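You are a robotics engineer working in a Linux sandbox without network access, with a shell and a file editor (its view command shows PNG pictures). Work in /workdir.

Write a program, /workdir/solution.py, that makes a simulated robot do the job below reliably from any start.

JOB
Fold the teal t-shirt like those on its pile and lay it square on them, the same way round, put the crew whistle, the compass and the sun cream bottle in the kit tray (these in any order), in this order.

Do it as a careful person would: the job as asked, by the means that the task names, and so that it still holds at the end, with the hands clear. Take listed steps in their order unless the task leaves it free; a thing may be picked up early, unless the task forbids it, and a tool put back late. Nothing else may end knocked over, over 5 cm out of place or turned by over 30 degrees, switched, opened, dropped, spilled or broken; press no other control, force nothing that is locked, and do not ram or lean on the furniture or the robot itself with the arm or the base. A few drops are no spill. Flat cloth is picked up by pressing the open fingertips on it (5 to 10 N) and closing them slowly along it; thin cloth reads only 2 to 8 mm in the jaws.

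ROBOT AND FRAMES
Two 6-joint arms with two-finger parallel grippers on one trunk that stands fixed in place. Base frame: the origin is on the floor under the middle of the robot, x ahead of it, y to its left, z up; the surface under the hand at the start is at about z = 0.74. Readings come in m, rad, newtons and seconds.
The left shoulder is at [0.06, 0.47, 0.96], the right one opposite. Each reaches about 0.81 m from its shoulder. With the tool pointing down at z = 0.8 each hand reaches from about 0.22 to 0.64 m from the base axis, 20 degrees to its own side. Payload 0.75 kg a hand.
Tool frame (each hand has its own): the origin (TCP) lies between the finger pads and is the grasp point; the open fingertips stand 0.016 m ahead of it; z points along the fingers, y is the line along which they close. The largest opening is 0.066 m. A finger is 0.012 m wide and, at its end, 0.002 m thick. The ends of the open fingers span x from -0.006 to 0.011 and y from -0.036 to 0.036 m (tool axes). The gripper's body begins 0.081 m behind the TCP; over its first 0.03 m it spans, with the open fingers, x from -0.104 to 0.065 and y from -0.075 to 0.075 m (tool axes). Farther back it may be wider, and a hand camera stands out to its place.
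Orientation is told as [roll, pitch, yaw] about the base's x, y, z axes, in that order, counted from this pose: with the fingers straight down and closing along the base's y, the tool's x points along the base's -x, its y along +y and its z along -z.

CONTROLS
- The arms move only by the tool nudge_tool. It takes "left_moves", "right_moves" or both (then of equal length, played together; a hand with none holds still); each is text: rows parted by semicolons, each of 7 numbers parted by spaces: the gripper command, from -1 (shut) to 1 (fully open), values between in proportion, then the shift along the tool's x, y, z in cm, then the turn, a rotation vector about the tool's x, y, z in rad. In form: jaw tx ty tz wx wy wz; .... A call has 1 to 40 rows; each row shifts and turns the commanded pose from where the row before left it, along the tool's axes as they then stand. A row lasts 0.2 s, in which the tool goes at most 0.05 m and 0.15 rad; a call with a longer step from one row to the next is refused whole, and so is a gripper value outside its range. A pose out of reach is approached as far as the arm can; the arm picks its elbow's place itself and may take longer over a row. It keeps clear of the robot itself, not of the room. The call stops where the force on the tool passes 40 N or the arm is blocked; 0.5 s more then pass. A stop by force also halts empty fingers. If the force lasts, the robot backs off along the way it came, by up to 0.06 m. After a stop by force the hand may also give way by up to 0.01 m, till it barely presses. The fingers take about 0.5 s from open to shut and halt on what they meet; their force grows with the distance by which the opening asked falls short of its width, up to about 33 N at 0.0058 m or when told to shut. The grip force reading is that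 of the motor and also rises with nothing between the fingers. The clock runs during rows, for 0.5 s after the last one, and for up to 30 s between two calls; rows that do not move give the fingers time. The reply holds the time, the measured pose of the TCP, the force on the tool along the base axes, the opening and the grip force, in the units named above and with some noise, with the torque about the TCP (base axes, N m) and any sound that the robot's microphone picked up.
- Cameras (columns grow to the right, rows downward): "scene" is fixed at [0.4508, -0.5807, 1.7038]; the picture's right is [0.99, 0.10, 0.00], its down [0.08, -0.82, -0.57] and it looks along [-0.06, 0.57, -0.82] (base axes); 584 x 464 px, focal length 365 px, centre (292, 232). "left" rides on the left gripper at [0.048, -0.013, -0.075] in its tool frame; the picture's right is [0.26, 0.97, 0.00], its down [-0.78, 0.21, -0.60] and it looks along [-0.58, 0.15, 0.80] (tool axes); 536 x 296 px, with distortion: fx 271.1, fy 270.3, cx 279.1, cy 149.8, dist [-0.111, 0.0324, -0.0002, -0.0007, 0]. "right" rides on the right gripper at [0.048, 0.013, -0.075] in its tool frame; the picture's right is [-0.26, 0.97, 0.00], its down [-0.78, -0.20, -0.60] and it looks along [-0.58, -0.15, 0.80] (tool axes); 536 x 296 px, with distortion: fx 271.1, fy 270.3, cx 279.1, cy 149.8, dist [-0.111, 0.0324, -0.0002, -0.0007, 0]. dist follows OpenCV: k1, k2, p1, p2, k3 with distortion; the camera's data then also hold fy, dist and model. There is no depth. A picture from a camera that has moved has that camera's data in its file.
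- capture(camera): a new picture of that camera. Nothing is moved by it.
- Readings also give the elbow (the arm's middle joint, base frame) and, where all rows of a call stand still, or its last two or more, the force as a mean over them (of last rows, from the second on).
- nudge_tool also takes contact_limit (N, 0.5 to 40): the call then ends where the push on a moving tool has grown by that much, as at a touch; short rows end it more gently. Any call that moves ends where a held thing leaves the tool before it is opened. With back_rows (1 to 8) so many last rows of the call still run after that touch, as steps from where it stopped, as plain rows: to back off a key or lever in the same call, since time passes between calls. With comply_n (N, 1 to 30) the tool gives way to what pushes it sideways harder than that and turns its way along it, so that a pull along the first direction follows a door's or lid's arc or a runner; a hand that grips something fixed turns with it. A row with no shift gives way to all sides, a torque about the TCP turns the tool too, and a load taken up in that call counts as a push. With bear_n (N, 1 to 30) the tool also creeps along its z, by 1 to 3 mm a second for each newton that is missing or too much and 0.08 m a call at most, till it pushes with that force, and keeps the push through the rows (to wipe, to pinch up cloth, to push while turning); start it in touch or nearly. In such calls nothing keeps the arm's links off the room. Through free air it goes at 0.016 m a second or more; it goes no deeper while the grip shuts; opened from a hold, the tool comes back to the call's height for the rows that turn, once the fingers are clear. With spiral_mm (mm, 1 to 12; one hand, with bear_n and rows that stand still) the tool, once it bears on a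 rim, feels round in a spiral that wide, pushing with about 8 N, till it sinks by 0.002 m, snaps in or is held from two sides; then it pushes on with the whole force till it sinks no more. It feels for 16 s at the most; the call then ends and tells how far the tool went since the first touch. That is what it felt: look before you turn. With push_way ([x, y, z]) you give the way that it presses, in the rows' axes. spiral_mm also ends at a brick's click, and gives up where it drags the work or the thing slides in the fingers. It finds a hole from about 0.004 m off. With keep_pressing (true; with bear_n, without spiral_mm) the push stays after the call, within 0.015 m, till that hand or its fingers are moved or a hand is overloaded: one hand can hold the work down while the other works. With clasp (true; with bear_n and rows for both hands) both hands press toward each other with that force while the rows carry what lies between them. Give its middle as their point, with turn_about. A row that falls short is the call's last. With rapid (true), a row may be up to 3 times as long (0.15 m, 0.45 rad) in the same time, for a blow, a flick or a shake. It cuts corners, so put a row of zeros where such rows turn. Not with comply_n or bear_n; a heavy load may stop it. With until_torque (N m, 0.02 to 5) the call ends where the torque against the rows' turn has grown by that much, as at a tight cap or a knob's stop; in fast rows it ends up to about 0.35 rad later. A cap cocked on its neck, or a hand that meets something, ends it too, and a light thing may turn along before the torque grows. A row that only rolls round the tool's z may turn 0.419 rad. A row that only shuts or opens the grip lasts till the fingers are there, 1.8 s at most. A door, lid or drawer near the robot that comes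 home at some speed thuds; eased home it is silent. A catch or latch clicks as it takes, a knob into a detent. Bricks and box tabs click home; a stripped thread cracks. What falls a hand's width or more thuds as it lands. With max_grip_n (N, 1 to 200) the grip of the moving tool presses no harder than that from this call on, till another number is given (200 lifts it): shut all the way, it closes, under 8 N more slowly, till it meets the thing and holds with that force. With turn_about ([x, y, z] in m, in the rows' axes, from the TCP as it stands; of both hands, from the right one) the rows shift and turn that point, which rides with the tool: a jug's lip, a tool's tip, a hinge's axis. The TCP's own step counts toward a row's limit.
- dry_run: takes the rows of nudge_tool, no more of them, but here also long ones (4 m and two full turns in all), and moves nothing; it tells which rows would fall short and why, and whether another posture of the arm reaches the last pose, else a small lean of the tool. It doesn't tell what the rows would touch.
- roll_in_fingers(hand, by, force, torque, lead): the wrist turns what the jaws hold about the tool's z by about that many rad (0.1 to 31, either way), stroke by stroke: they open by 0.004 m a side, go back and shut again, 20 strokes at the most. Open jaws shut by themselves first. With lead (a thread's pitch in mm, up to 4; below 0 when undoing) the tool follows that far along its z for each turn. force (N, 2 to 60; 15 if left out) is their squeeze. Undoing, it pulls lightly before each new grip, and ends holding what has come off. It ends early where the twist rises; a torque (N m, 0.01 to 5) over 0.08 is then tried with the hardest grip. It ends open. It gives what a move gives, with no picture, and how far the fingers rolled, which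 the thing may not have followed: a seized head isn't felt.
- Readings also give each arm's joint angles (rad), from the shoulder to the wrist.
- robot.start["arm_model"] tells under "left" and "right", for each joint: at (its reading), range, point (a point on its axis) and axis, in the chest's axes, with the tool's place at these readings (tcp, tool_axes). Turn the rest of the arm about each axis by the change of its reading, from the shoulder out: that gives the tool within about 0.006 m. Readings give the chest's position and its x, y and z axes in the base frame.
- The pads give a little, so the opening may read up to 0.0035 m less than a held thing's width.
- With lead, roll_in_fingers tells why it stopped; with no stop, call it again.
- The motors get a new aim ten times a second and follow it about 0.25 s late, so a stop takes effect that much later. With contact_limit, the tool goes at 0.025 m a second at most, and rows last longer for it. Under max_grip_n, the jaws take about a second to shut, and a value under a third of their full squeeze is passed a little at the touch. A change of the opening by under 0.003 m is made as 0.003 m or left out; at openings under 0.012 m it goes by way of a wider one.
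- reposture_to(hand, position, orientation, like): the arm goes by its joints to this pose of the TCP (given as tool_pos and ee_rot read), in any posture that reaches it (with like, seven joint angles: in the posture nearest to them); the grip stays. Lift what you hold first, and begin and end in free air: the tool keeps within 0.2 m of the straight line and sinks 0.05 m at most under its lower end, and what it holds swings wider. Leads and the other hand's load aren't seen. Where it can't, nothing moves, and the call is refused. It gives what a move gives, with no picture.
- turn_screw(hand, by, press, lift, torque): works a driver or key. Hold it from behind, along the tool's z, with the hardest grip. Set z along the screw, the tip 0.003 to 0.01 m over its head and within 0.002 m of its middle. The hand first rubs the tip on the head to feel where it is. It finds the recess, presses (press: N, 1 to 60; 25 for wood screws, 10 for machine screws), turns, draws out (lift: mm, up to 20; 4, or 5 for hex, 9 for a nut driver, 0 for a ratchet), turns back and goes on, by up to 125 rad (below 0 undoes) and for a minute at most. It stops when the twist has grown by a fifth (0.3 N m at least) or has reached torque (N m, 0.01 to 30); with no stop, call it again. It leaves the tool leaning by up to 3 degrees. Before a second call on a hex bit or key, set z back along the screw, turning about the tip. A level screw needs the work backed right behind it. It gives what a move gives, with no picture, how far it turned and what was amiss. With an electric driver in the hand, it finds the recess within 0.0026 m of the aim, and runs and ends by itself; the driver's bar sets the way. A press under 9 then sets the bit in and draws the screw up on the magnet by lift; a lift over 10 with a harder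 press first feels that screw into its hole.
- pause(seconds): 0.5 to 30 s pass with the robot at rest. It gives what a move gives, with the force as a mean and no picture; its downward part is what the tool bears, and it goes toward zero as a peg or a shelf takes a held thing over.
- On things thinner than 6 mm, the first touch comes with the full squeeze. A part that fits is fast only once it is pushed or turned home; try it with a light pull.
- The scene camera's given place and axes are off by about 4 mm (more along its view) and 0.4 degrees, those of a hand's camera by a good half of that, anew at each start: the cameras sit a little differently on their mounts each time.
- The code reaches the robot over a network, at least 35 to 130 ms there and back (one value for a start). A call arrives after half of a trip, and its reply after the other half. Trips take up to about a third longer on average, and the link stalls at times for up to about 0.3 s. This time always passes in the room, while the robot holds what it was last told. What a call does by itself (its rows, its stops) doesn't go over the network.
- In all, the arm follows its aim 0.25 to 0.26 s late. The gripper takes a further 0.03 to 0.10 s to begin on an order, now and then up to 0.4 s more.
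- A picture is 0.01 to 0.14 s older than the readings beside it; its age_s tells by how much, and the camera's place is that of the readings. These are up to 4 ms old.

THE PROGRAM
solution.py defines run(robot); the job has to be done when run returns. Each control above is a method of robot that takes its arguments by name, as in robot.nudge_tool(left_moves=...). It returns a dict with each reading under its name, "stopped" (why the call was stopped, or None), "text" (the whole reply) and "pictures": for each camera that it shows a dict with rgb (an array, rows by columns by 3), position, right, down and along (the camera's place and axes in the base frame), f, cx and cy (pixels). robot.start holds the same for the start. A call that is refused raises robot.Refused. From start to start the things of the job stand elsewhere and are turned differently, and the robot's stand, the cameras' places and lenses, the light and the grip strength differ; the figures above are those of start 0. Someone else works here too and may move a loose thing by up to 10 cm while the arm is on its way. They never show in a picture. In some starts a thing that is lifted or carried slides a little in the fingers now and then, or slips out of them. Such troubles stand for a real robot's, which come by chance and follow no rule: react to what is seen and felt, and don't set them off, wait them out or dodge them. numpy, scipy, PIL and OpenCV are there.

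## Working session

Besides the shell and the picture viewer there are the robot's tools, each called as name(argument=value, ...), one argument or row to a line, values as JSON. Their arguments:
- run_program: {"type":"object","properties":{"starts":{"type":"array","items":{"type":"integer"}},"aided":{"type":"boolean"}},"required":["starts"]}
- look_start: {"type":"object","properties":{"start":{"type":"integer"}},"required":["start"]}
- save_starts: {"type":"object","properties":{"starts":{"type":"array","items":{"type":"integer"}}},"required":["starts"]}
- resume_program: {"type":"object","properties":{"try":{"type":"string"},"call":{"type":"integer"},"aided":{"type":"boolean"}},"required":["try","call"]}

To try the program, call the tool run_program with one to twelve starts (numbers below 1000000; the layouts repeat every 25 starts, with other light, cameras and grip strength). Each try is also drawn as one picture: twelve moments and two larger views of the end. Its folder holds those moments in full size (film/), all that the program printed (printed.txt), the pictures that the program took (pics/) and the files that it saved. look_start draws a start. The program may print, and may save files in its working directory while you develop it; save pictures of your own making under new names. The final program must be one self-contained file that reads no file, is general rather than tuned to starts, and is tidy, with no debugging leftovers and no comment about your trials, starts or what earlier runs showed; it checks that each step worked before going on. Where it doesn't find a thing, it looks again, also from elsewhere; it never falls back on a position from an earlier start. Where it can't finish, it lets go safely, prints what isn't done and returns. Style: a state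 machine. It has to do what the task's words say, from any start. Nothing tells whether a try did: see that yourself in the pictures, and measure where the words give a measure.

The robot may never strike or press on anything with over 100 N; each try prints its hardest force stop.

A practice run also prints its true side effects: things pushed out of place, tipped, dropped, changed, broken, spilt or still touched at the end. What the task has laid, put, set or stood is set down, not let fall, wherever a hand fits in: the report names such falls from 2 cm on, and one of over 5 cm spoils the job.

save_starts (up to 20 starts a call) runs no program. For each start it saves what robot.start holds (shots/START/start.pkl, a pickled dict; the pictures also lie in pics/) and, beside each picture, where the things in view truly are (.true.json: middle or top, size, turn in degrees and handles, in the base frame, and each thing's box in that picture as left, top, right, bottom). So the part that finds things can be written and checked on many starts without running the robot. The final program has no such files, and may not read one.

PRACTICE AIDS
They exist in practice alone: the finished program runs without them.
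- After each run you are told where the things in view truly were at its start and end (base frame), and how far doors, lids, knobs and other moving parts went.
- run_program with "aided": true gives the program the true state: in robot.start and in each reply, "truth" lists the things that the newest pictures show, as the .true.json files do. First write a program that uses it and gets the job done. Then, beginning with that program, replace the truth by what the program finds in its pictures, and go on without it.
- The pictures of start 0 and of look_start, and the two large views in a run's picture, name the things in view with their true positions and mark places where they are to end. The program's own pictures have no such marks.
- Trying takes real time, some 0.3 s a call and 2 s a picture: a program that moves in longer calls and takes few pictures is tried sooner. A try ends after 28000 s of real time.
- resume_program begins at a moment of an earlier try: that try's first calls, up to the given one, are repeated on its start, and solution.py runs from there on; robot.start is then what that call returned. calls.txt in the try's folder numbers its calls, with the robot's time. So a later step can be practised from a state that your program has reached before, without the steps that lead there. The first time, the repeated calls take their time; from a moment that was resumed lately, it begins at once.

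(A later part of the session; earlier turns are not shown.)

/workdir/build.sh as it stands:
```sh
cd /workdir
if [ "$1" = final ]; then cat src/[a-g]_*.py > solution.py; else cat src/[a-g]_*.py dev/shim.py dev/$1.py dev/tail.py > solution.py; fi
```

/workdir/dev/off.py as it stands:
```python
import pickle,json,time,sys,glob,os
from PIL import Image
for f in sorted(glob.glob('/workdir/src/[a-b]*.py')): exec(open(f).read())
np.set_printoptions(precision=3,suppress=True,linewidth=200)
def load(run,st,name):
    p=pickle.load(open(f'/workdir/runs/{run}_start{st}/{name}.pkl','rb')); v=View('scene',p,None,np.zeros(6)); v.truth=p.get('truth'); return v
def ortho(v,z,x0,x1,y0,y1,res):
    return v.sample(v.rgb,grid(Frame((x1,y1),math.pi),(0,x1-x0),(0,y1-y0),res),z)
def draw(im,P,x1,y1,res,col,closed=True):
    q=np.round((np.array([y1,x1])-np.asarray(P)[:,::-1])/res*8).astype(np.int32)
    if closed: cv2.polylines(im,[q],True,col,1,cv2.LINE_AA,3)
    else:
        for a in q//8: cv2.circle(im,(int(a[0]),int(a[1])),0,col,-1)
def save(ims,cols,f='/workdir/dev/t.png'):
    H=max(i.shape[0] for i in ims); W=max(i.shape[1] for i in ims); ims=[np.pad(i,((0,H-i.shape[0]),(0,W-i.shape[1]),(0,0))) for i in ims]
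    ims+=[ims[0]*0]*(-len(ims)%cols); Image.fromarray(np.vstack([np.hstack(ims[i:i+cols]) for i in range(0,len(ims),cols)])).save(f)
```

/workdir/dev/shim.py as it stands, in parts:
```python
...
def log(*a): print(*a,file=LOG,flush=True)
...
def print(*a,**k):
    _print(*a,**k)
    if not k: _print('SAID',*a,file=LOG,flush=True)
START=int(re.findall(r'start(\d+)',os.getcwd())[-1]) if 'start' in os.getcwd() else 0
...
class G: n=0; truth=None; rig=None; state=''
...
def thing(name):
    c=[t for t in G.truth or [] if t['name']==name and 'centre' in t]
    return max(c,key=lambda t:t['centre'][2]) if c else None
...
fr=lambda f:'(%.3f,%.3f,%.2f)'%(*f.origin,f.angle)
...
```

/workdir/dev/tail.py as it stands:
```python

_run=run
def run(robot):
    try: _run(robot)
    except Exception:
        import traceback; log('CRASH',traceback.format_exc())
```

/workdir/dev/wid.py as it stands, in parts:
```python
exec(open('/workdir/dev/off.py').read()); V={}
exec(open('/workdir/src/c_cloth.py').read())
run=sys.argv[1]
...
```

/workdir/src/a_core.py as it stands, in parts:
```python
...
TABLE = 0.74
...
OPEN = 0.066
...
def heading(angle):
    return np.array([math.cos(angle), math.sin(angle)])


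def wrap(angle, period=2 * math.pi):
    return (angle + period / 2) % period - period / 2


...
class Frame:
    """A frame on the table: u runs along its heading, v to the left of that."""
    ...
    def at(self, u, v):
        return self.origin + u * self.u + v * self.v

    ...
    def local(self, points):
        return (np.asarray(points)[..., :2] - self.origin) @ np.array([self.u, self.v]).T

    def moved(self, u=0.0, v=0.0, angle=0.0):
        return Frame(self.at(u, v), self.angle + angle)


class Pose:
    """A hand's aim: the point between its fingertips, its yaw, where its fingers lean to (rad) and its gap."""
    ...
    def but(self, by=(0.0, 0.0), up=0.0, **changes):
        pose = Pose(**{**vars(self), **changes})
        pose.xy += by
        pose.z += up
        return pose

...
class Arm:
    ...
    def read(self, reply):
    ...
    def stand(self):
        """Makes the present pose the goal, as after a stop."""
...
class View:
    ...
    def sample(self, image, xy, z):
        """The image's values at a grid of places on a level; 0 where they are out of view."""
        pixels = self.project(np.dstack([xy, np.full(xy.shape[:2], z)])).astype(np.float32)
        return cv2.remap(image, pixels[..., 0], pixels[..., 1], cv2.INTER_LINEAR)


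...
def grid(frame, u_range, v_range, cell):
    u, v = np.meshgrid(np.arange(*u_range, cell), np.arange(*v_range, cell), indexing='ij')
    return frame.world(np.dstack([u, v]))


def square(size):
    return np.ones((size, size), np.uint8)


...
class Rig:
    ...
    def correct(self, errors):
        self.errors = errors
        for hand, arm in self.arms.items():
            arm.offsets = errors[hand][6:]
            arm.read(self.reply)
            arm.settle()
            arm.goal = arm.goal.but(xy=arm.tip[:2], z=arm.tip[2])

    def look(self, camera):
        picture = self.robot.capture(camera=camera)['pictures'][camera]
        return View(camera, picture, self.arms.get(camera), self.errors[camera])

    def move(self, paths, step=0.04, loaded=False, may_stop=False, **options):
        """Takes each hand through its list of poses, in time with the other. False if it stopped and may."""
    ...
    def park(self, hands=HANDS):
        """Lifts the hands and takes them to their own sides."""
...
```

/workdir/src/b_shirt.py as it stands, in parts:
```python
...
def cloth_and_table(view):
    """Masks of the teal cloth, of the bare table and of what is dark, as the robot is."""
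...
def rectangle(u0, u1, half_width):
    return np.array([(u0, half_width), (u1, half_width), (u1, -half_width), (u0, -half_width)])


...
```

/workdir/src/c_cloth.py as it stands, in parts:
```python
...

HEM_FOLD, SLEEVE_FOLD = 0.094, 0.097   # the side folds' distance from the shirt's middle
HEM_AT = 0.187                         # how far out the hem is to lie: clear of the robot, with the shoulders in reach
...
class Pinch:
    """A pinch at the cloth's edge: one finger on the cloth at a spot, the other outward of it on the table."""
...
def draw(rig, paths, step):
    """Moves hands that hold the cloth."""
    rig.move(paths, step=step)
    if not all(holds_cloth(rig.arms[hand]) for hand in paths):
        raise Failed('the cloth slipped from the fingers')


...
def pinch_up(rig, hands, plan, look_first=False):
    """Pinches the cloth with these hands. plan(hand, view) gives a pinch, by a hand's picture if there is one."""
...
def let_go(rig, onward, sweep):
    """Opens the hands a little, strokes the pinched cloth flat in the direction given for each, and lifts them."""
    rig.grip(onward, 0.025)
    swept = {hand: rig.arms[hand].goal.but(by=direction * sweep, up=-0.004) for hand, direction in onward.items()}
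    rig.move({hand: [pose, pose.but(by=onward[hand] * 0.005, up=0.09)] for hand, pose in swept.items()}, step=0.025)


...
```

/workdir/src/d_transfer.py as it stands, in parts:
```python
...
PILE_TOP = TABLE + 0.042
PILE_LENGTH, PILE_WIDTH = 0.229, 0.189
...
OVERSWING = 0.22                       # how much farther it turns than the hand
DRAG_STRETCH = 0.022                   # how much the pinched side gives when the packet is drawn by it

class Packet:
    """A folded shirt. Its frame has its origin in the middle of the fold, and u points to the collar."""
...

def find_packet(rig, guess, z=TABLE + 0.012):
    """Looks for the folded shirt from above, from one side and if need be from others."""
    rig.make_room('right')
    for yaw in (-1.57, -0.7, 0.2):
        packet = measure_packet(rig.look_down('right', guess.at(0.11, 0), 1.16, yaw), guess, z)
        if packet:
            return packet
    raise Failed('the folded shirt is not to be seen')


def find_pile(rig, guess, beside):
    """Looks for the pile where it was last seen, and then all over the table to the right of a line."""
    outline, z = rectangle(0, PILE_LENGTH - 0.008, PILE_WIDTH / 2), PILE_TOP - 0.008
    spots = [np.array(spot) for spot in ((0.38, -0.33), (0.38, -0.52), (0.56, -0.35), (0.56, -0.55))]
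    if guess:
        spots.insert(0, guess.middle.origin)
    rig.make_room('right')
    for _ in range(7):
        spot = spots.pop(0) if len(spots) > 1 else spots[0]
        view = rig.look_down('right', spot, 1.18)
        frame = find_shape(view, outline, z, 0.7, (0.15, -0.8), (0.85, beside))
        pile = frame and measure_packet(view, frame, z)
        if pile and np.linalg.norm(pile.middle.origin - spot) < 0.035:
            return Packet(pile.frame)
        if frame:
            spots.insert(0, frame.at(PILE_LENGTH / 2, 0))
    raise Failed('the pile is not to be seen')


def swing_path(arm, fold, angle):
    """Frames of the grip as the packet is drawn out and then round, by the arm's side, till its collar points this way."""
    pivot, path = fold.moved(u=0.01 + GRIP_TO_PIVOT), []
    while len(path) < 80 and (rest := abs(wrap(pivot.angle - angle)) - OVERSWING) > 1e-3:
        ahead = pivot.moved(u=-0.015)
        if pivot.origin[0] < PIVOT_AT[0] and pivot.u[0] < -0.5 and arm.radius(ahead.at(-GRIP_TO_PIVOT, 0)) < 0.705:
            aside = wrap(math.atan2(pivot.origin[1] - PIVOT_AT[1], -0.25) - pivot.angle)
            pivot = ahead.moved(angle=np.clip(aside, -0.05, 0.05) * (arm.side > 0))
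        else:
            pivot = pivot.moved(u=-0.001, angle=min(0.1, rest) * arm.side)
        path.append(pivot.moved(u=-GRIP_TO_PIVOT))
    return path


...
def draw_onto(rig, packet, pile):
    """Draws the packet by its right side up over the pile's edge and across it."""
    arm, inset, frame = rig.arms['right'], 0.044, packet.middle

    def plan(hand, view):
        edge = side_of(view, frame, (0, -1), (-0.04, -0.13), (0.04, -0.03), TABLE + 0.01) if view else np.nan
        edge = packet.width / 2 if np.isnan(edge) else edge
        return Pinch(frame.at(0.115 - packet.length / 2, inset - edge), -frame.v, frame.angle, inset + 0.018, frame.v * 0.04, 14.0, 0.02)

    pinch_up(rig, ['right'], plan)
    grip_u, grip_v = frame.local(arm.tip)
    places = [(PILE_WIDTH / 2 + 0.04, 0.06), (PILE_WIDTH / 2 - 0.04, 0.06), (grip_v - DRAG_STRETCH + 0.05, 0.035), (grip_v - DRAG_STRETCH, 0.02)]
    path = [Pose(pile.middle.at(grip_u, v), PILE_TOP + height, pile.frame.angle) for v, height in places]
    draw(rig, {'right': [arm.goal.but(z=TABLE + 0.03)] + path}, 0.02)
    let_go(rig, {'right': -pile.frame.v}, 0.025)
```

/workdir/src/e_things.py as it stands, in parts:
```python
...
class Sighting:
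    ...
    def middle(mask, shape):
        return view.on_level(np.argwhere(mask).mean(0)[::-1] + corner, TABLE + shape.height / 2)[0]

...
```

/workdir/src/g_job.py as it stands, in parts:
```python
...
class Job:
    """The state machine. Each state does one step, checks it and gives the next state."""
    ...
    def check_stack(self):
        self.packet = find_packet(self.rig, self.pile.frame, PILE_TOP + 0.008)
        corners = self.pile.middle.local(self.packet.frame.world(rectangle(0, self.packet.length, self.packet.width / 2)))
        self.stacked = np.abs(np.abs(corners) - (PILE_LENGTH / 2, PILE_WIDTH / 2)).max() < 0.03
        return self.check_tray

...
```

```bash
cd /workdir && cat > dev/res.py <<'E'
def resumed(robot,run,state):
    d=f'/workdir/runs/{run}_start{START}/'; job=Job(robot); job.rig.correct(pickle.load(open(d+'errors.pkl','rb')))
    for a in job.rig.arms.values(): a.stand()
    for k,v in pickle.load(open(d+state+'_state.pk','rb')).items():
        setattr(job,k,Frame(v['origin'],v['angle']) if isinstance(v,dict) else Packet(Frame(v[0]['origin'],v[0]['angle']),v[1],v[2]))
    G.state=state; return job
def lie(tag,F):
    S=thing('teal t-shirt')
    if not S: return log('LIE',tag,'none')
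    P=thing('folded teal t-shirt'); C=np.array(S['corners'])[:,:2]; n=np.array(S['neck'][:2]); o=np.argsort(np.linalg.norm(C-n,axis=1)); f=C[o[2:]].mean(0)
    h=np.array(S['own_corners'])[:2,:2].mean(0); i=lambda x:' '.join('%d'%round(a) for a in np.ravel(F.local(x)*1000))
    C=C[np.argsort(np.arctan2(*(F.local(C)-F.local(C).mean(0)).T[::-1]))]
    log('LIE',tag,'tip',i(G.rig.arms['right'].tip),'| ang %+.2f'%wrap(math.atan2(*(n-f)[::-1])-F.angle),'fold',i(f),'neck',i(n),'hem',i(h),'C',i(C),'z',S['top_z'],'slab',i(np.array(P['centre'])) if P else '')
E
cat > dev/e17.py <<'E'
exec(open('/workdir/dev/res.py').read())
def run(robot):
    job=resumed(robot,'030','stack'); rig,packet,pile=job.rig,job.packet,job.pile; F=pile.middle
    arm, inset, frame = rig.arms['right'], 0.044, packet.middle
    def plan(hand, view):
        return Pinch(frame.at(0.115 - packet.length / 2, inset - packet.width/2), -frame.v, frame.angle, inset + 0.018, frame.v * 0.04, 14.0, 0.02)
    rig.park(['left']); rig.look('scene'); lie('pre',F)
    pinch_up(rig, ['right'], plan)
    grip_u, grip_v = frame.local(arm.tip); log('GRIP',grip_u,grip_v)
    def go(v,h,du=0,yaw=0,cam='scene'):
        draw(rig,{'right':[Pose(F.at(grip_u+du,v),PILE_TOP+h,F.angle+yaw)]},0.02); rig.look(cam); lie('%.2f'%v,F)
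    draw(rig,{'right':[arm.goal.but(z=TABLE+0.03)]},0.02); rig.look('scene'); lie('lift',F)
    go(PILE_WIDTH/2+0.04,0.06); go(PILE_WIDTH/2-0.04,0.06)
    y=np.arctan2(*(F.origin-(0.36,-0.05))[::-1])
    rig.move({'left':[Pose((0.36,0.1),1.0,gap=OPEN),Pose(F.at(0,0.30),1.02,-0.6,(0,-0.3),gap=OPEN)]})
    go(0.01,0.05,cam='left'); end=grip_v-DRAG_STRETCH
    go(end+0.06,0.04,cam='left'); rig.look('right')
    go(end+0.03,0.03,yaw=0.5,cam='left'); go(end,0.02,yaw=0.5,cam='left'); go(end,0.02,yaw=0.0,cam='left')
    let_go(rig, {'right': -pile.frame.v}, 0.025); rig.look('left'); lie('end',F); rig.park(['left'])
    job.check_stack()
E
bash build.sh e17
```

```text
(no output)
```

resume_program(
  try="030_start119",
  call=76,
  aided=true,
)

```text
start 119: the program ran to its end; ended at 180 s after 35 calls; force stops 1, the hardest at 40 N; side effects: none; picture: runs/031_start119/film.png
truly, at the start (base frame, m): teal t-shirt middle [0.461, 0.05, 0.742], its own corners (two of the hem, then the upper outer ends) [[0.229, -0.117, 0.742], [0.23, 0.216, 0.742], [0.576, 0.302, 0.743], [0.576, -0.203, 0.743]], the middle of its top edge [0.664, 0.05, 0.742], 100% lying open; crew whistle middle [0.378, 0.521, 0.75], turned -171.0 degrees; kit tray top [0.339, 0.381, 0.744], turned -110.0 degrees; compass middle [0.302, 0.588, 0.749], turned -1.0 degrees; sun cream bottle middle [0.699, -0.309, 0.783], turned -34.0 degrees; kit tray middle [0.339, 0.381, 0.757], turned -110.0 degrees; folded teal t-shirt middle [0.402, -0.342, 0.771], turned -106.0 degrees; folded teal t-shirt middle [0.401, -0.339, 0.75], turned -109.0 degrees
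truly, at the end (base frame, m): teal t-shirt middle [0.381, -0.358, 0.794], its own corners (two of the hem, then the upper outer ends) [[0.474, -0.346, 0.792], [0.458, -0.413, 0.79], [0.438, -0.331, 0.791], [0.4, -0.376, 0.791]], the middle of its top edge [0.485, -0.383, 0.783], 26% lying open; crew whistle middle [0.378, 0.521, 0.75], turned -171.0 degrees; kit tray top [0.339, 0.381, 0.744], turned -110.0 degrees; compass middle [0.302, 0.588, 0.749], turned -1.0 degrees; sun cream bottle middle [0.699, -0.309, 0.783], turned -34.0 degrees; kit tray middle [0.339, 0.381, 0.757], turned -110.0 degrees; folded teal t-shirt middle [0.402, -0.342, 0.771], turned -106.0 degrees; folded teal t-shirt middle [0.401, -0.339, 0.75], turned -109.0 degrees
```

```bash
cd /workdir && grep "LIE\|GRIP\|!\|CRASH\|PINCH" runs/031_start119/log.txt | cut -c1-170; grep -B3 -A2 STOP runs/031_start119/log.txt | cut -c1-130; N=400 python dev/show.py 031 119 4 stack_l0 stack_l1 stack_r0 stack_l2 stack_l3 stack_l4 stack_l5 check_stack_r0
```

```text
LIE pre tip 0 -2 | ang +0.13 fold -325 419 neck -116 445 hem -136 442 C -313 338 -112 366 -146 540 -338 499 z 0.779 slab -8 2
      ! STOP stopped in row 2 (right hand): the force on the tool passed its limit at 40 N (the readings are from after the stop); the commanded pose is now the me
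   press_and_close PINCH stack {'r': 0.0537}
   press_and_close PINCH stack {'r': 0.0082}
GRIP 0.007207333993693764 -0.039661495147237526
LIE lift tip -196 399 | ang +0.22 fold -317 413 neck -120 456 hem -139 451 C -289 328 -116 385 -154 550 -344 497 z 0.807 slab -8 2
LIE 0.13 tip 7 131 | ang +0.19 fold -93 119 neck 88 154 hem 67 153 C -53 52 88 115 56 239 -134 186 z 0.883 slab -8 2
LIE 0.05 tip 6 55 | ang +0.05 fold -99 71 neck 85 80 hem 69 87 C -71 -5 86 37 69 171 -126 147 z 0.885 slab -8 2
LIE 0.01 tip 7 11 | ang -0.00 fold -98 49 neck 88 49 hem 72 51 C -83 -33 87 -8 87 133 -114 130 z 0.876 slab -8 2
LIE -0.00 tip 7 -3 | ang -0.03 fold -99 43 neck 90 36 hem 73 38 C -86 -42 86 -22 90 121 -112 127 z 0.865 slab -8 2
LIE -0.03 tip 8 -31 | ang +0.07 fold -106 3 neck 89 17 hem 70 15 C -86 -83 94 -19 68 116 -126 89 z 0.851 slab -8 2
LIE -0.06 tip 7 -61 | ang +0.16 fold -112 -34 neck 84 -1 hem 65 -5 C -86 -117 93 -35 50 99 -137 49 z 0.844 slab -8 2
LIE -0.06 tip 6 -64 | ang +0.14 fold -112 -34 neck 84 -6 hem 65 -9 C -86 -117 87 -72 52 97 -139 50 z 0.846 slab -8 2
LIE end tip 9 -89 | ang +0.14 fold -115 -35 neck 84 -6 hem 65 -9 C -92 -120 92 -87 52 97 -139 50 z 0.831 slab -8 2
hover      c2 t=142/581 r [0.365 0.067 0.83 ] e=[-4.  2. 11.] yaw=-0.2 tilt=9 F=[-2. -5.  1.] gap=0.0631
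press_and_ c3 t=143/581 r [0.37  0.064 0.788] e=[ 2. -1.  3.] yaw=-0.2 tilt=8 F=[ 0. -1.  2.] gap=0.0631
press_and_ c4 t=144/588 r [0.367 0.067 0.746] e=[-2.  2.  8.] yaw=-0.2 tilt=7 F=[ 2.  3. 21.] gap=0.0636
      ! STOP stopped in row 2 (right hand): the force on the tool passed its limit at 40 N (the readings are from after the stop);
press_and_ c5 t=145/594 r [0.367 0.067 0.746] e=[ -6. -27.  17.] yaw=-0.2 tilt=8 F=[-0.  0.  4.] gap=0.0537
   press_and_close PINCH stack {'r': 0.0537}
```

View /workdir/dev/t.png

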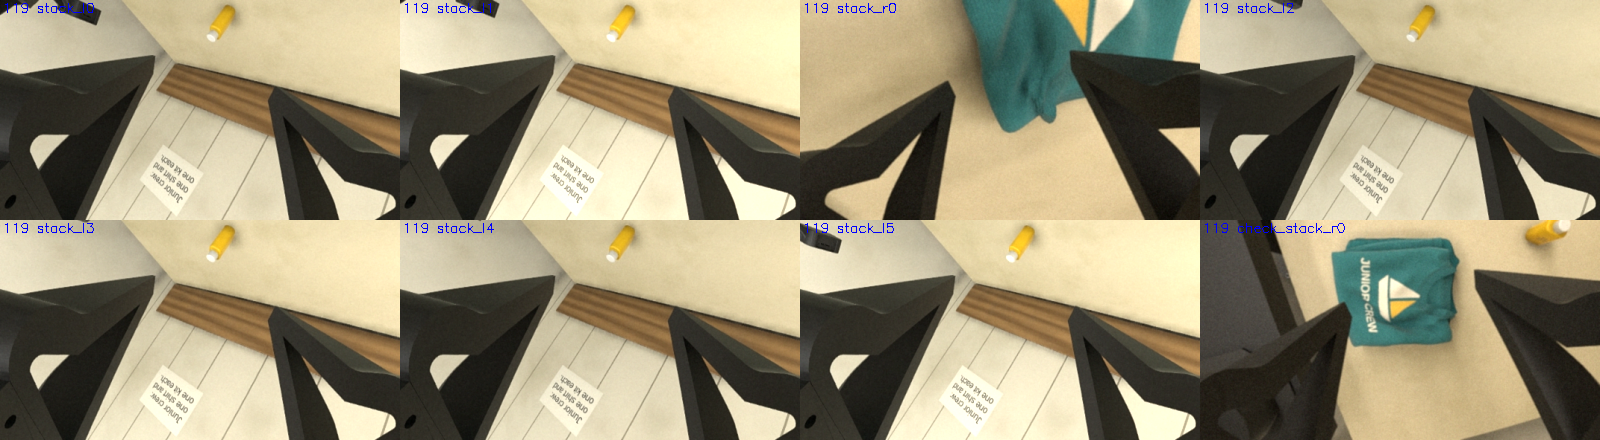

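```bash
cd /workdir && cat > dev/pm.py <<'E'
exec(open('/workdir/dev/off.py').read())
import re
def piles(T): return sorted([t for t in T if t['name']=='folded teal t-shirt' and 'centre' in t],key=lambda t:t['centre'][2])
for run in sys.argv[1].split(','):
  for d in sorted(glob.glob(f'/workdir/runs/{run}_start*'),key=lambda d:int(d.split('start')[-1])):
    st=d.split('start')[-1]; L=open(d+'/log.txt').read()
    if not os.path.exists(d+'/stack_state.pk'): continue
    S=pickle.load(open(d+'/stack_state.pk','rb')); fr=lambda v:Frame(v[0]['origin'],v[0]['angle']).moved(u=v[1]/2)
    pics=re.findall(r'pic (\w+)',L.split('STATE stack')[0].split('STATE check_packet')[-1]); P=piles(load(run,st,pics[-1]).truth); F=fr(S['pile']); K=fr(S['packet'])
    T=[t for t in load(run,st,pics[0]).truth if t['name']=='teal t-shirt'][0]; C=np.array(T['corners'])[:,:2]; n=np.array(T['neck'][:2]); o=np.argsort(np.linalg.norm(C-n,axis=1)); f=C[o[2:]].mean(0)
    i=lambda x:' '.join('%+d'%round(a) for a in np.ravel(x)*1000)
    print(st,pics[-1][-2:],'slabs in measured frame:',[(i(F.local(np.array(p['centre']))),'%+.2f'%wrap(math.radians(p['yaw']+90)-F.angle)) for p in P],'| packet',K.origin.round(2),'true rel: fold',i(K.local(f)),'neck',i(K.local(n)),'ang %+.2f'%wrap(math.atan2(*(n-f)[::-1])-K.angle),'first y %.2f'%pickle.load(open(d+'/swing_state.pk','rb'))['packet'][0]['origin'][1])
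E
python dev/pm.py 030; N=300 python dev/show.py 030 100,101,110,119,120 5 check_packet_r3:p:0.15:0.774
```

```text
100 r3 slabs in measured frame: [('-6 +8', '+0.00'), ('-6 -1', '+0.04')] | packet [0.35 0.1 ] true rel: fold -112 -11 neck +95 +5 ang +0.08 first y 0.05
101 r4 slabs in measured frame: [('+1 -5', '-0.04'), ('+3 -7', '+0.02')] | packet [0.36 0.1 ] true rel: fold -104 +1 neck +108 -2 ang -0.01 first y 0.04
102 r3 slabs in measured frame: [('-9 +5', '+0.00'), ('-6 +4', '+0.06')] | packet [0.39 0.13] true rel: fold -122 +7 neck +92 -6 ang -0.06 first y 0.04
104 r4 slabs in measured frame: [('-1 +3', '-0.01'), ('-5 -2', '+0.01')] | packet [0.35 0.11] true rel: fold -110 -2 neck +99 -1 ang +0.00 first y 0.05
108 r3 slabs in measured frame: [('-8 -3', '-0.03'), ('-6 -2', '+0.02')] | packet [0.39 0.12] true rel: fold -114 -1 neck +101 -3 ang -0.01 first y 0.04
110 r4 slabs in measured frame: [('+1 +5', '-0.03'), ('+0 -2', '+0.01')] | packet [0.34 0.08] true rel: fold -112 +0 neck +99 +0 ang -0.00 first y 0.04
118 r4 slabs in measured frame: [('-8 -3', '-0.03'), ('-6 -5', '+0.02')] | packet [ 0.34 -0.08] true rel: fold -102 -5 neck +55 -23 ang -0.11 first y -0.01
119 r3 slabs in measured frame: [('-10 +5', '+0.04'), ('-8 +2', '+0.09')] | packet [0.38 0.14] true rel: fold -118 +1 neck +92 -16 ang -0.08 first y 0.06
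120 r4 slabs in measured frame: [('-4 +3', '-0.03'), ('-2 +3', '+0.02')] | packet [ 0.35 -0.11] true rel: fold -113 +5 neck +100 +0 ang -0.02 first y -0.04
123 r4 slabs in measured frame: [('-4 +2', '-0.02'), ('-3 -1', '+0.04')] | packet [0.37 0.11] true rel: fold -107 +1 neck +106 -4 ang -0.02 first y 0.04
```

View /workdir/dev/t.png

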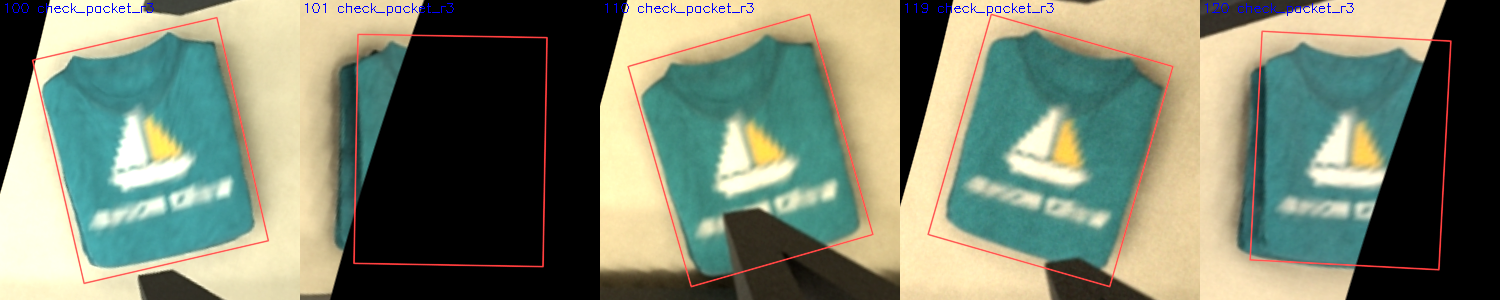

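```bash
cd /workdir && ls runs/031_start119/*.pkl | xargs -n1 basename | tr '\n' ' '; N=420 python dev/show.py 031 119 3 stack_r1 stack_s2:0.40:-0.27:0.22:-0.8 stack_s3:0.40:-0.27:0.22:-0.8
```

```text
check_stack_r0.pkl errors.pkl stack_l0.pkl stack_l1.pkl stack_l2.pkl stack_l3.pkl stack_l4.pkl stack_l5.pkl stack_r0.pkl stack_r1.pkl stack_s0.pkl stack_s1.pkl stack_s2.pkl stack_s3.pkl 
```

View /workdir/dev/t.png

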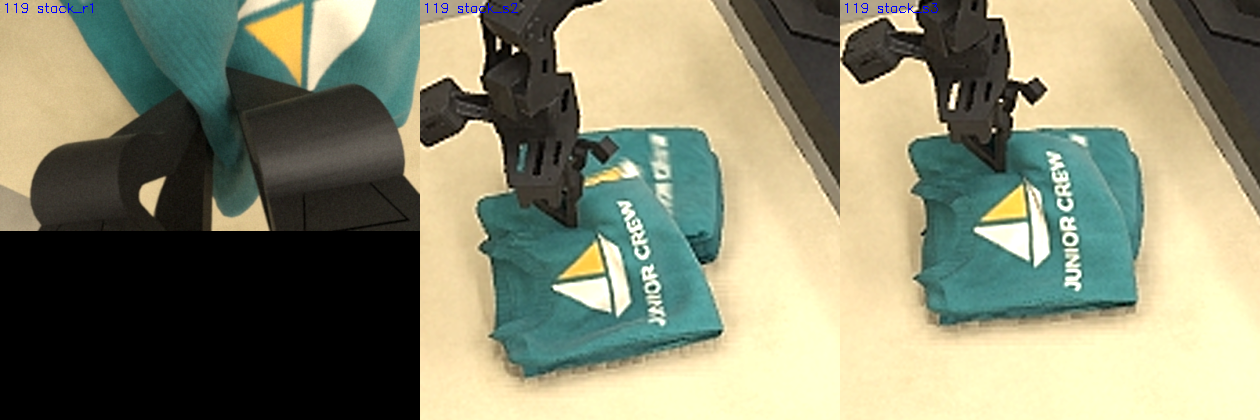

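```bash
cd /workdir && cat > dev/logo.py <<'E'
def print_on(view, frame, z, v_range=(-0.08, 0.08), u_range=(-0.095, 0.01)):
    """The places, in the frame, of the white print on the cloth."""
    places = grid(frame, u_range, v_range, 0.0015)
    red = view.sample(view.rgb[..., 0].astype(np.float32), places, z)
    cloth = view.sample(cloth_and_table(view)[0], places, z) > 0
    if cloth.mean() < 0.3:
        return np.zeros((0, 2)), red
    inside = cv2.morphologyEx(np.pad(cloth.astype(np.uint8), 20), cv2.MORPH_CLOSE, square(17))[20:-20, 20:-20] > 0
    dark, bright = np.median(red[cloth]), np.percentile(red[inside], 98)
    m = inside & (red > (dark + bright) / 2) & (bright > 2 * dark)
    return frame.local(places[m]), m
def lettering(view, frame, z, v_range=(-0.08, 0.08)):
    P, m = print_on(view, frame, z, v_range)
    if len(P) < 100: return np.nan, np.nan, m
    best = []
    angles = np.arange(-0.45, 0.45, 0.01)
    for a in angles:
        h = np.bincount(np.round((P @ heading(a) + 0.15) / 0.001).astype(int), minlength=300).astype(float)
        g = np.gradient(cv2.GaussianBlur(h[:, None], (0, 0), 1.5)[:, 0])
        best.append((g ** 2).sum())
    return angles[np.argmax(best)], max(best) / np.median(best), m
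E
cat > dev/tl.py <<'E'
exec(open('/workdir/dev/off.py').read()); exec(open('/workdir/dev/logo.py').read())
import re
def piles(T): return sorted([t for t in T if t['name']=='folded teal t-shirt' and 'centre' in t],key=lambda t:t['centre'][2])
ims=[];R=[]
for run in sys.argv[1].split(','):
  for d in sorted(glob.glob(f'/workdir/runs/{run}_start*'),key=lambda d:int(d.split('start')[-1])):
    st=d.split('start')[-1]; L=open(d+'/log.txt').read()
    S=pickle.load(open(d+'/stack_state.pk','rb')); fr=lambda v:Frame(v[0]['origin'],v[0]['angle']).moved(u=v[1]/2)
    pics=re.findall(r'pic (\w+)',L.split('STATE stack')[0].split('STATE check_packet')[-1]); F=fr(S['pile']); K=fr(S['packet']); o=[]
    v=load(run,st,pics[-1]); a,q,m=lettering(v,F,0.782); ims.append(m); o+=[a-wrap(math.radians(piles(v.truth)[-1]['yaw']+90)-F.angle)]
    for name,f,z in ((pics[0],K,0.762),('check_stack_r0',F,0.805)):
        v=load(run,st,name); T=[t for t in v.truth if t['name']=='teal t-shirt'][0]; C=f.local(np.array(T['corners'])); C-=C.mean(0); C=C[np.argsort(np.arctan2(C[:,1],C[:,0]))]
        N=rectangle(-0.097,0.097,0.092)[[3,2,1,0]]; t=math.atan2((N[:,0]*C[:,1]-N[:,1]*C[:,0]).sum(),(N*C).sum())
        a,q,m=lettering(v,f,z); ims.append(m); o+=[t,a-t,lettering(v,f,z,(-0.02,0.08))[0]-t]
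    R.append(o); print(st,np.round(o,2))
print(np.nanmean(R,0).round(3),np.nanstd(R,0).round(3))
save([np.dstack([cv2.resize(m[::-1,::-1].astype(np.uint8)*255,None,fx=1.5,fy=1.5)]*3) for m in ims],9)
E
python dev/tl.py 030
```

```text
100 [ 0.02  0.07 -0.07 -0.13 -0.09 -0.07 -0.1 ]
101 [ 0.02 -0.01  0.01 -0.02 -0.05  0.08 -0.08]
102 [ 0.01 -0.01  0.01 -0.06  0.02  0.03 -0.07]
104 [ 0.02 -0.02 -0.   -0.05 -0.04  0.01 -0.09]
108 [ 0.01 -0.02 -0.03 -0.06  0.02  0.01 -0.04]
110 [ 0.02  0.03 -0.02 -0.09 -0.01  0.08 -0.02]
118 [ 0.02  0.04  0.02 -0.1   0.08  0.05 -0.08]
119 [ 0.01 -0.03 -0.06 -0.09 -0.02 -0.01 -0.09]
120 [ 0.01 -0.01  0.01 -0.01 -0.05  0.04 -0.05]
123 [ 0.01  0.   -0.01 -0.05  0.03  0.05 -0.03]
[ 0.016  0.003 -0.013 -0.065 -0.011  0.027 -0.065] [0.007 0.03  0.029 0.035 0.047 0.042 0.026]
```

View /workdir/dev/t.png

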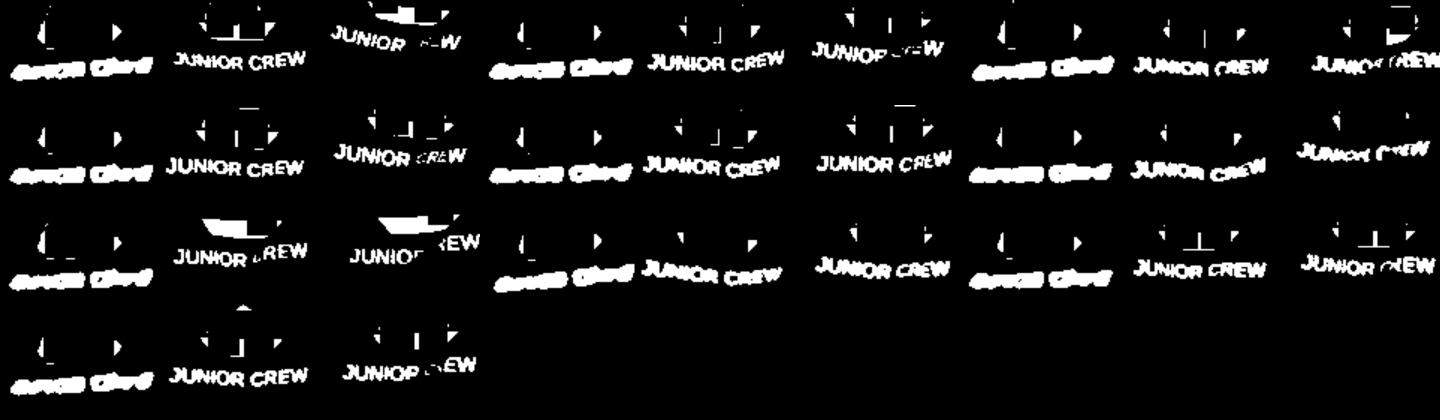

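```bash
cd /workdir && cat > dev/ed.py <<'E'
def sub(f,*pairs):
    f='/workdir/'+f; s=open(f).read()
    for a,b in pairs:
        assert s.count(a)==1,(f,a,s.count(a))
        s=s.replace(a,b)
    open(f,'w').write(s)
E
python - <<'E'
exec(open('/workdir/dev/ed.py').read())
sub('src/d_transfer.py',
('''def find_packet(''','''def lettering_angle(view, packet, z):
    """How far the line of white letters near the fold is turned against the packet's frame; None if it isn't seen."""
    places = grid(packet.frame, (0.025, 0.085), (-0.075, 0.075), 0.0015)
    red = view.sample(view.rgb[..., 0].astype(np.float32), places, z)
    cloth = view.sample(cloth_and_table(view)[0], places, z) > 0
    if cloth.mean() < 0.4:
        return None
    letters = packet.frame.local(places[red > max(1.5 * np.median(red[cloth]), (np.median(red[cloth]) + red.max()) / 2)])

    def sharpness(angle):
        counts = np.histogram(letters @ heading(angle), 120, (-0.005, 0.115))[0]
        return (np.diff(cv2.GaussianBlur(counts[None].astype(float), (0, 0), 1.5)) ** 2).sum()

    return max(np.arange(-0.25, 0.25, 0.005), key=sharpness) if len(letters) > 150 else None


def find_packet('''),
('''        if pile and np.linalg.norm(pile.middle.origin - spot) < 0.035:
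            return Packet(pile.frame)
''','''        askew = pile and lettering_angle(view, pile, PILE_TOP)
        if askew is not None and np.linalg.norm(pile.middle.origin - spot) < 0.035:
            return Packet(pile.frame.moved(u=PILE_LENGTH / 2 - 0.004, angle=askew - 0.016).moved(u=-PILE_LENGTH / 2))
'''),
('''            pivot = pivot.moved(u=-0.001, angle=min(0.1, rest) * arm.side)
''','''            step = min(0.1, rest) * arm.side
            pivot = Frame(pivot.at(-0.001, 0) - (0.0, SWING_DRIFT * step * abs(pivot.u[0])), pivot.angle + step)
'''),
('''DRAG_STRETCH = 0.022 ''','''SWING_DRIFT = 0.025                    # how far it would drift toward the hand's side in each quarter turn
GRIP_U, BACK, LIFT, TWIST = 0.115, 0.0, 0.06, 0.015
DRAG_STRETCH = 0.022 '''),
('frame.at(0.115 - packet','frame.at(GRIP_U - packet'),
('''    places = [(PILE_WIDTH / 2 + 0.04, 0.06), (PILE_WIDTH / 2 - 0.04, 0.06), (grip_v - DRAG_STRETCH + 0.05, 0.035), (grip_v - DRAG_STRETCH, 0.02)]
    path = [Pose(pile.middle.at(grip_u, v), PILE_TOP + height, pile.frame.angle) for v, height in places]''',
'''    end = grip_v - DRAG_STRETCH
    places = [(PILE_WIDTH / 2 + 0.04, LIFT), (PILE_WIDTH / 2 - 0.04, LIFT), (end + 0.05, 0.035), (end, 0.022), (end + BACK, 0.02)]
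    path = [Pose(pile.middle.at(grip_u, v), PILE_TOP + height, pile.frame.angle + TWIST) for v, height in places]'''))
sub('src/c_cloth.py',('HEM_FOLD, SLEEVE_FOLD = 0.094, 0.097','HEM_FOLD, SLEEVE_FOLD = 0.091, 0.093'))
E
cat > dev/tl2.py <<'E'
exec(open('/workdir/dev/off.py').read()); exec(open('/workdir/src/c_cloth.py').read()); exec(open('/workdir/src/d_transfer.py').read())
import re
def piles(T): return sorted([t for t in T if t['name']=='folded teal t-shirt' and 'centre' in t],key=lambda t:t['centre'][2])
for run in sys.argv[1].split(','):
  for d in sorted(glob.glob(f'/workdir/runs/{run}_start*')):
    st=d.split('start')[-1]; L=open(d+'/log.txt').read()
    S=pickle.load(open(d+'/stack_state.pk','rb')); P=Packet(Frame(S['pile'][0]['origin'],S['pile'][0]['angle']))
    pics=re.findall(r'pic (\w+)',L.split('STATE stack')[0].split('STATE check_packet')[-1]); v=load(run,st,pics[-1])
    print(st,round(lettering_angle(v,P,PILE_TOP)-wrap(math.radians(piles(v.truth)[-1]['yaw']+90)-P.frame.angle),3),round(lettering_angle(load(run,st,'check_stack_r0'),P,0.805) or 9,2),end=' | ')
E
python dev/tl2.py 030
cat > dev/full.py <<'E'
VARIANTS={}
for i,s in enumerate([205,206,207,209,211,212,213,214,215,216,217,219]):
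    VARIANTS[s]=[{},dict(BACK=0.018),dict(GRIP_U=0.10,TWIST=-0.04),dict(GRIP_U=0.13,TWIST=0.07)][i%4]
globals().update(VARIANTS.get(START,{}))
E
bash build.sh full; python dev/fake2.py 3 2>&1 | tail -4
```

```text
100 0.025 0.0 | 101 0.019 0.04 | 102 0.005 0.05 | 104 0.014 -0.02 | 108 0.001 0.02 | 110 0.011 0.06 | 118 0.014 0.0 | 119 -0.008 -0.01 | 120 0.006 -0.01 | 123 0.008 0.09 | check_packet: the pile is not to be seen
Not done: the t-shirt is not folded square onto its pile; the compass is not in the kit tray; the whistle is not in the kit tray; the sun cream bottle is not in the kit tray
time 108 calls 78
```

```bash
cd /workdir && python - <<'E'
exec(open('/workdir/dev/ed.py').read())
sub('src/d_transfer.py',
('''        askew = pile and lettering_angle(view, pile, PILE_TOP)
        if askew is not None and np.linalg.norm(pile.middle.origin - spot) < 0.035:
            return Packet(pile.frame.moved(u=PILE_LENGTH / 2 - 0.004, angle=askew - 0.016).moved(u=-PILE_LENGTH / 2))
''','''        if pile and np.linalg.norm(pile.middle.origin - spot) < 0.035:
            middle = pile.frame.moved(u=PILE_LENGTH / 2 - 0.004, angle=(lettering_angle(view, pile, PILE_TOP) or 0.0) - 0.01)
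            return Packet(middle.moved(u=-PILE_LENGTH / 2))
'''))
E
bash build.sh full; python dev/fake2.py 3 2>&1 | tail -2
```

```text
The job is done.
time 236 calls 143
```

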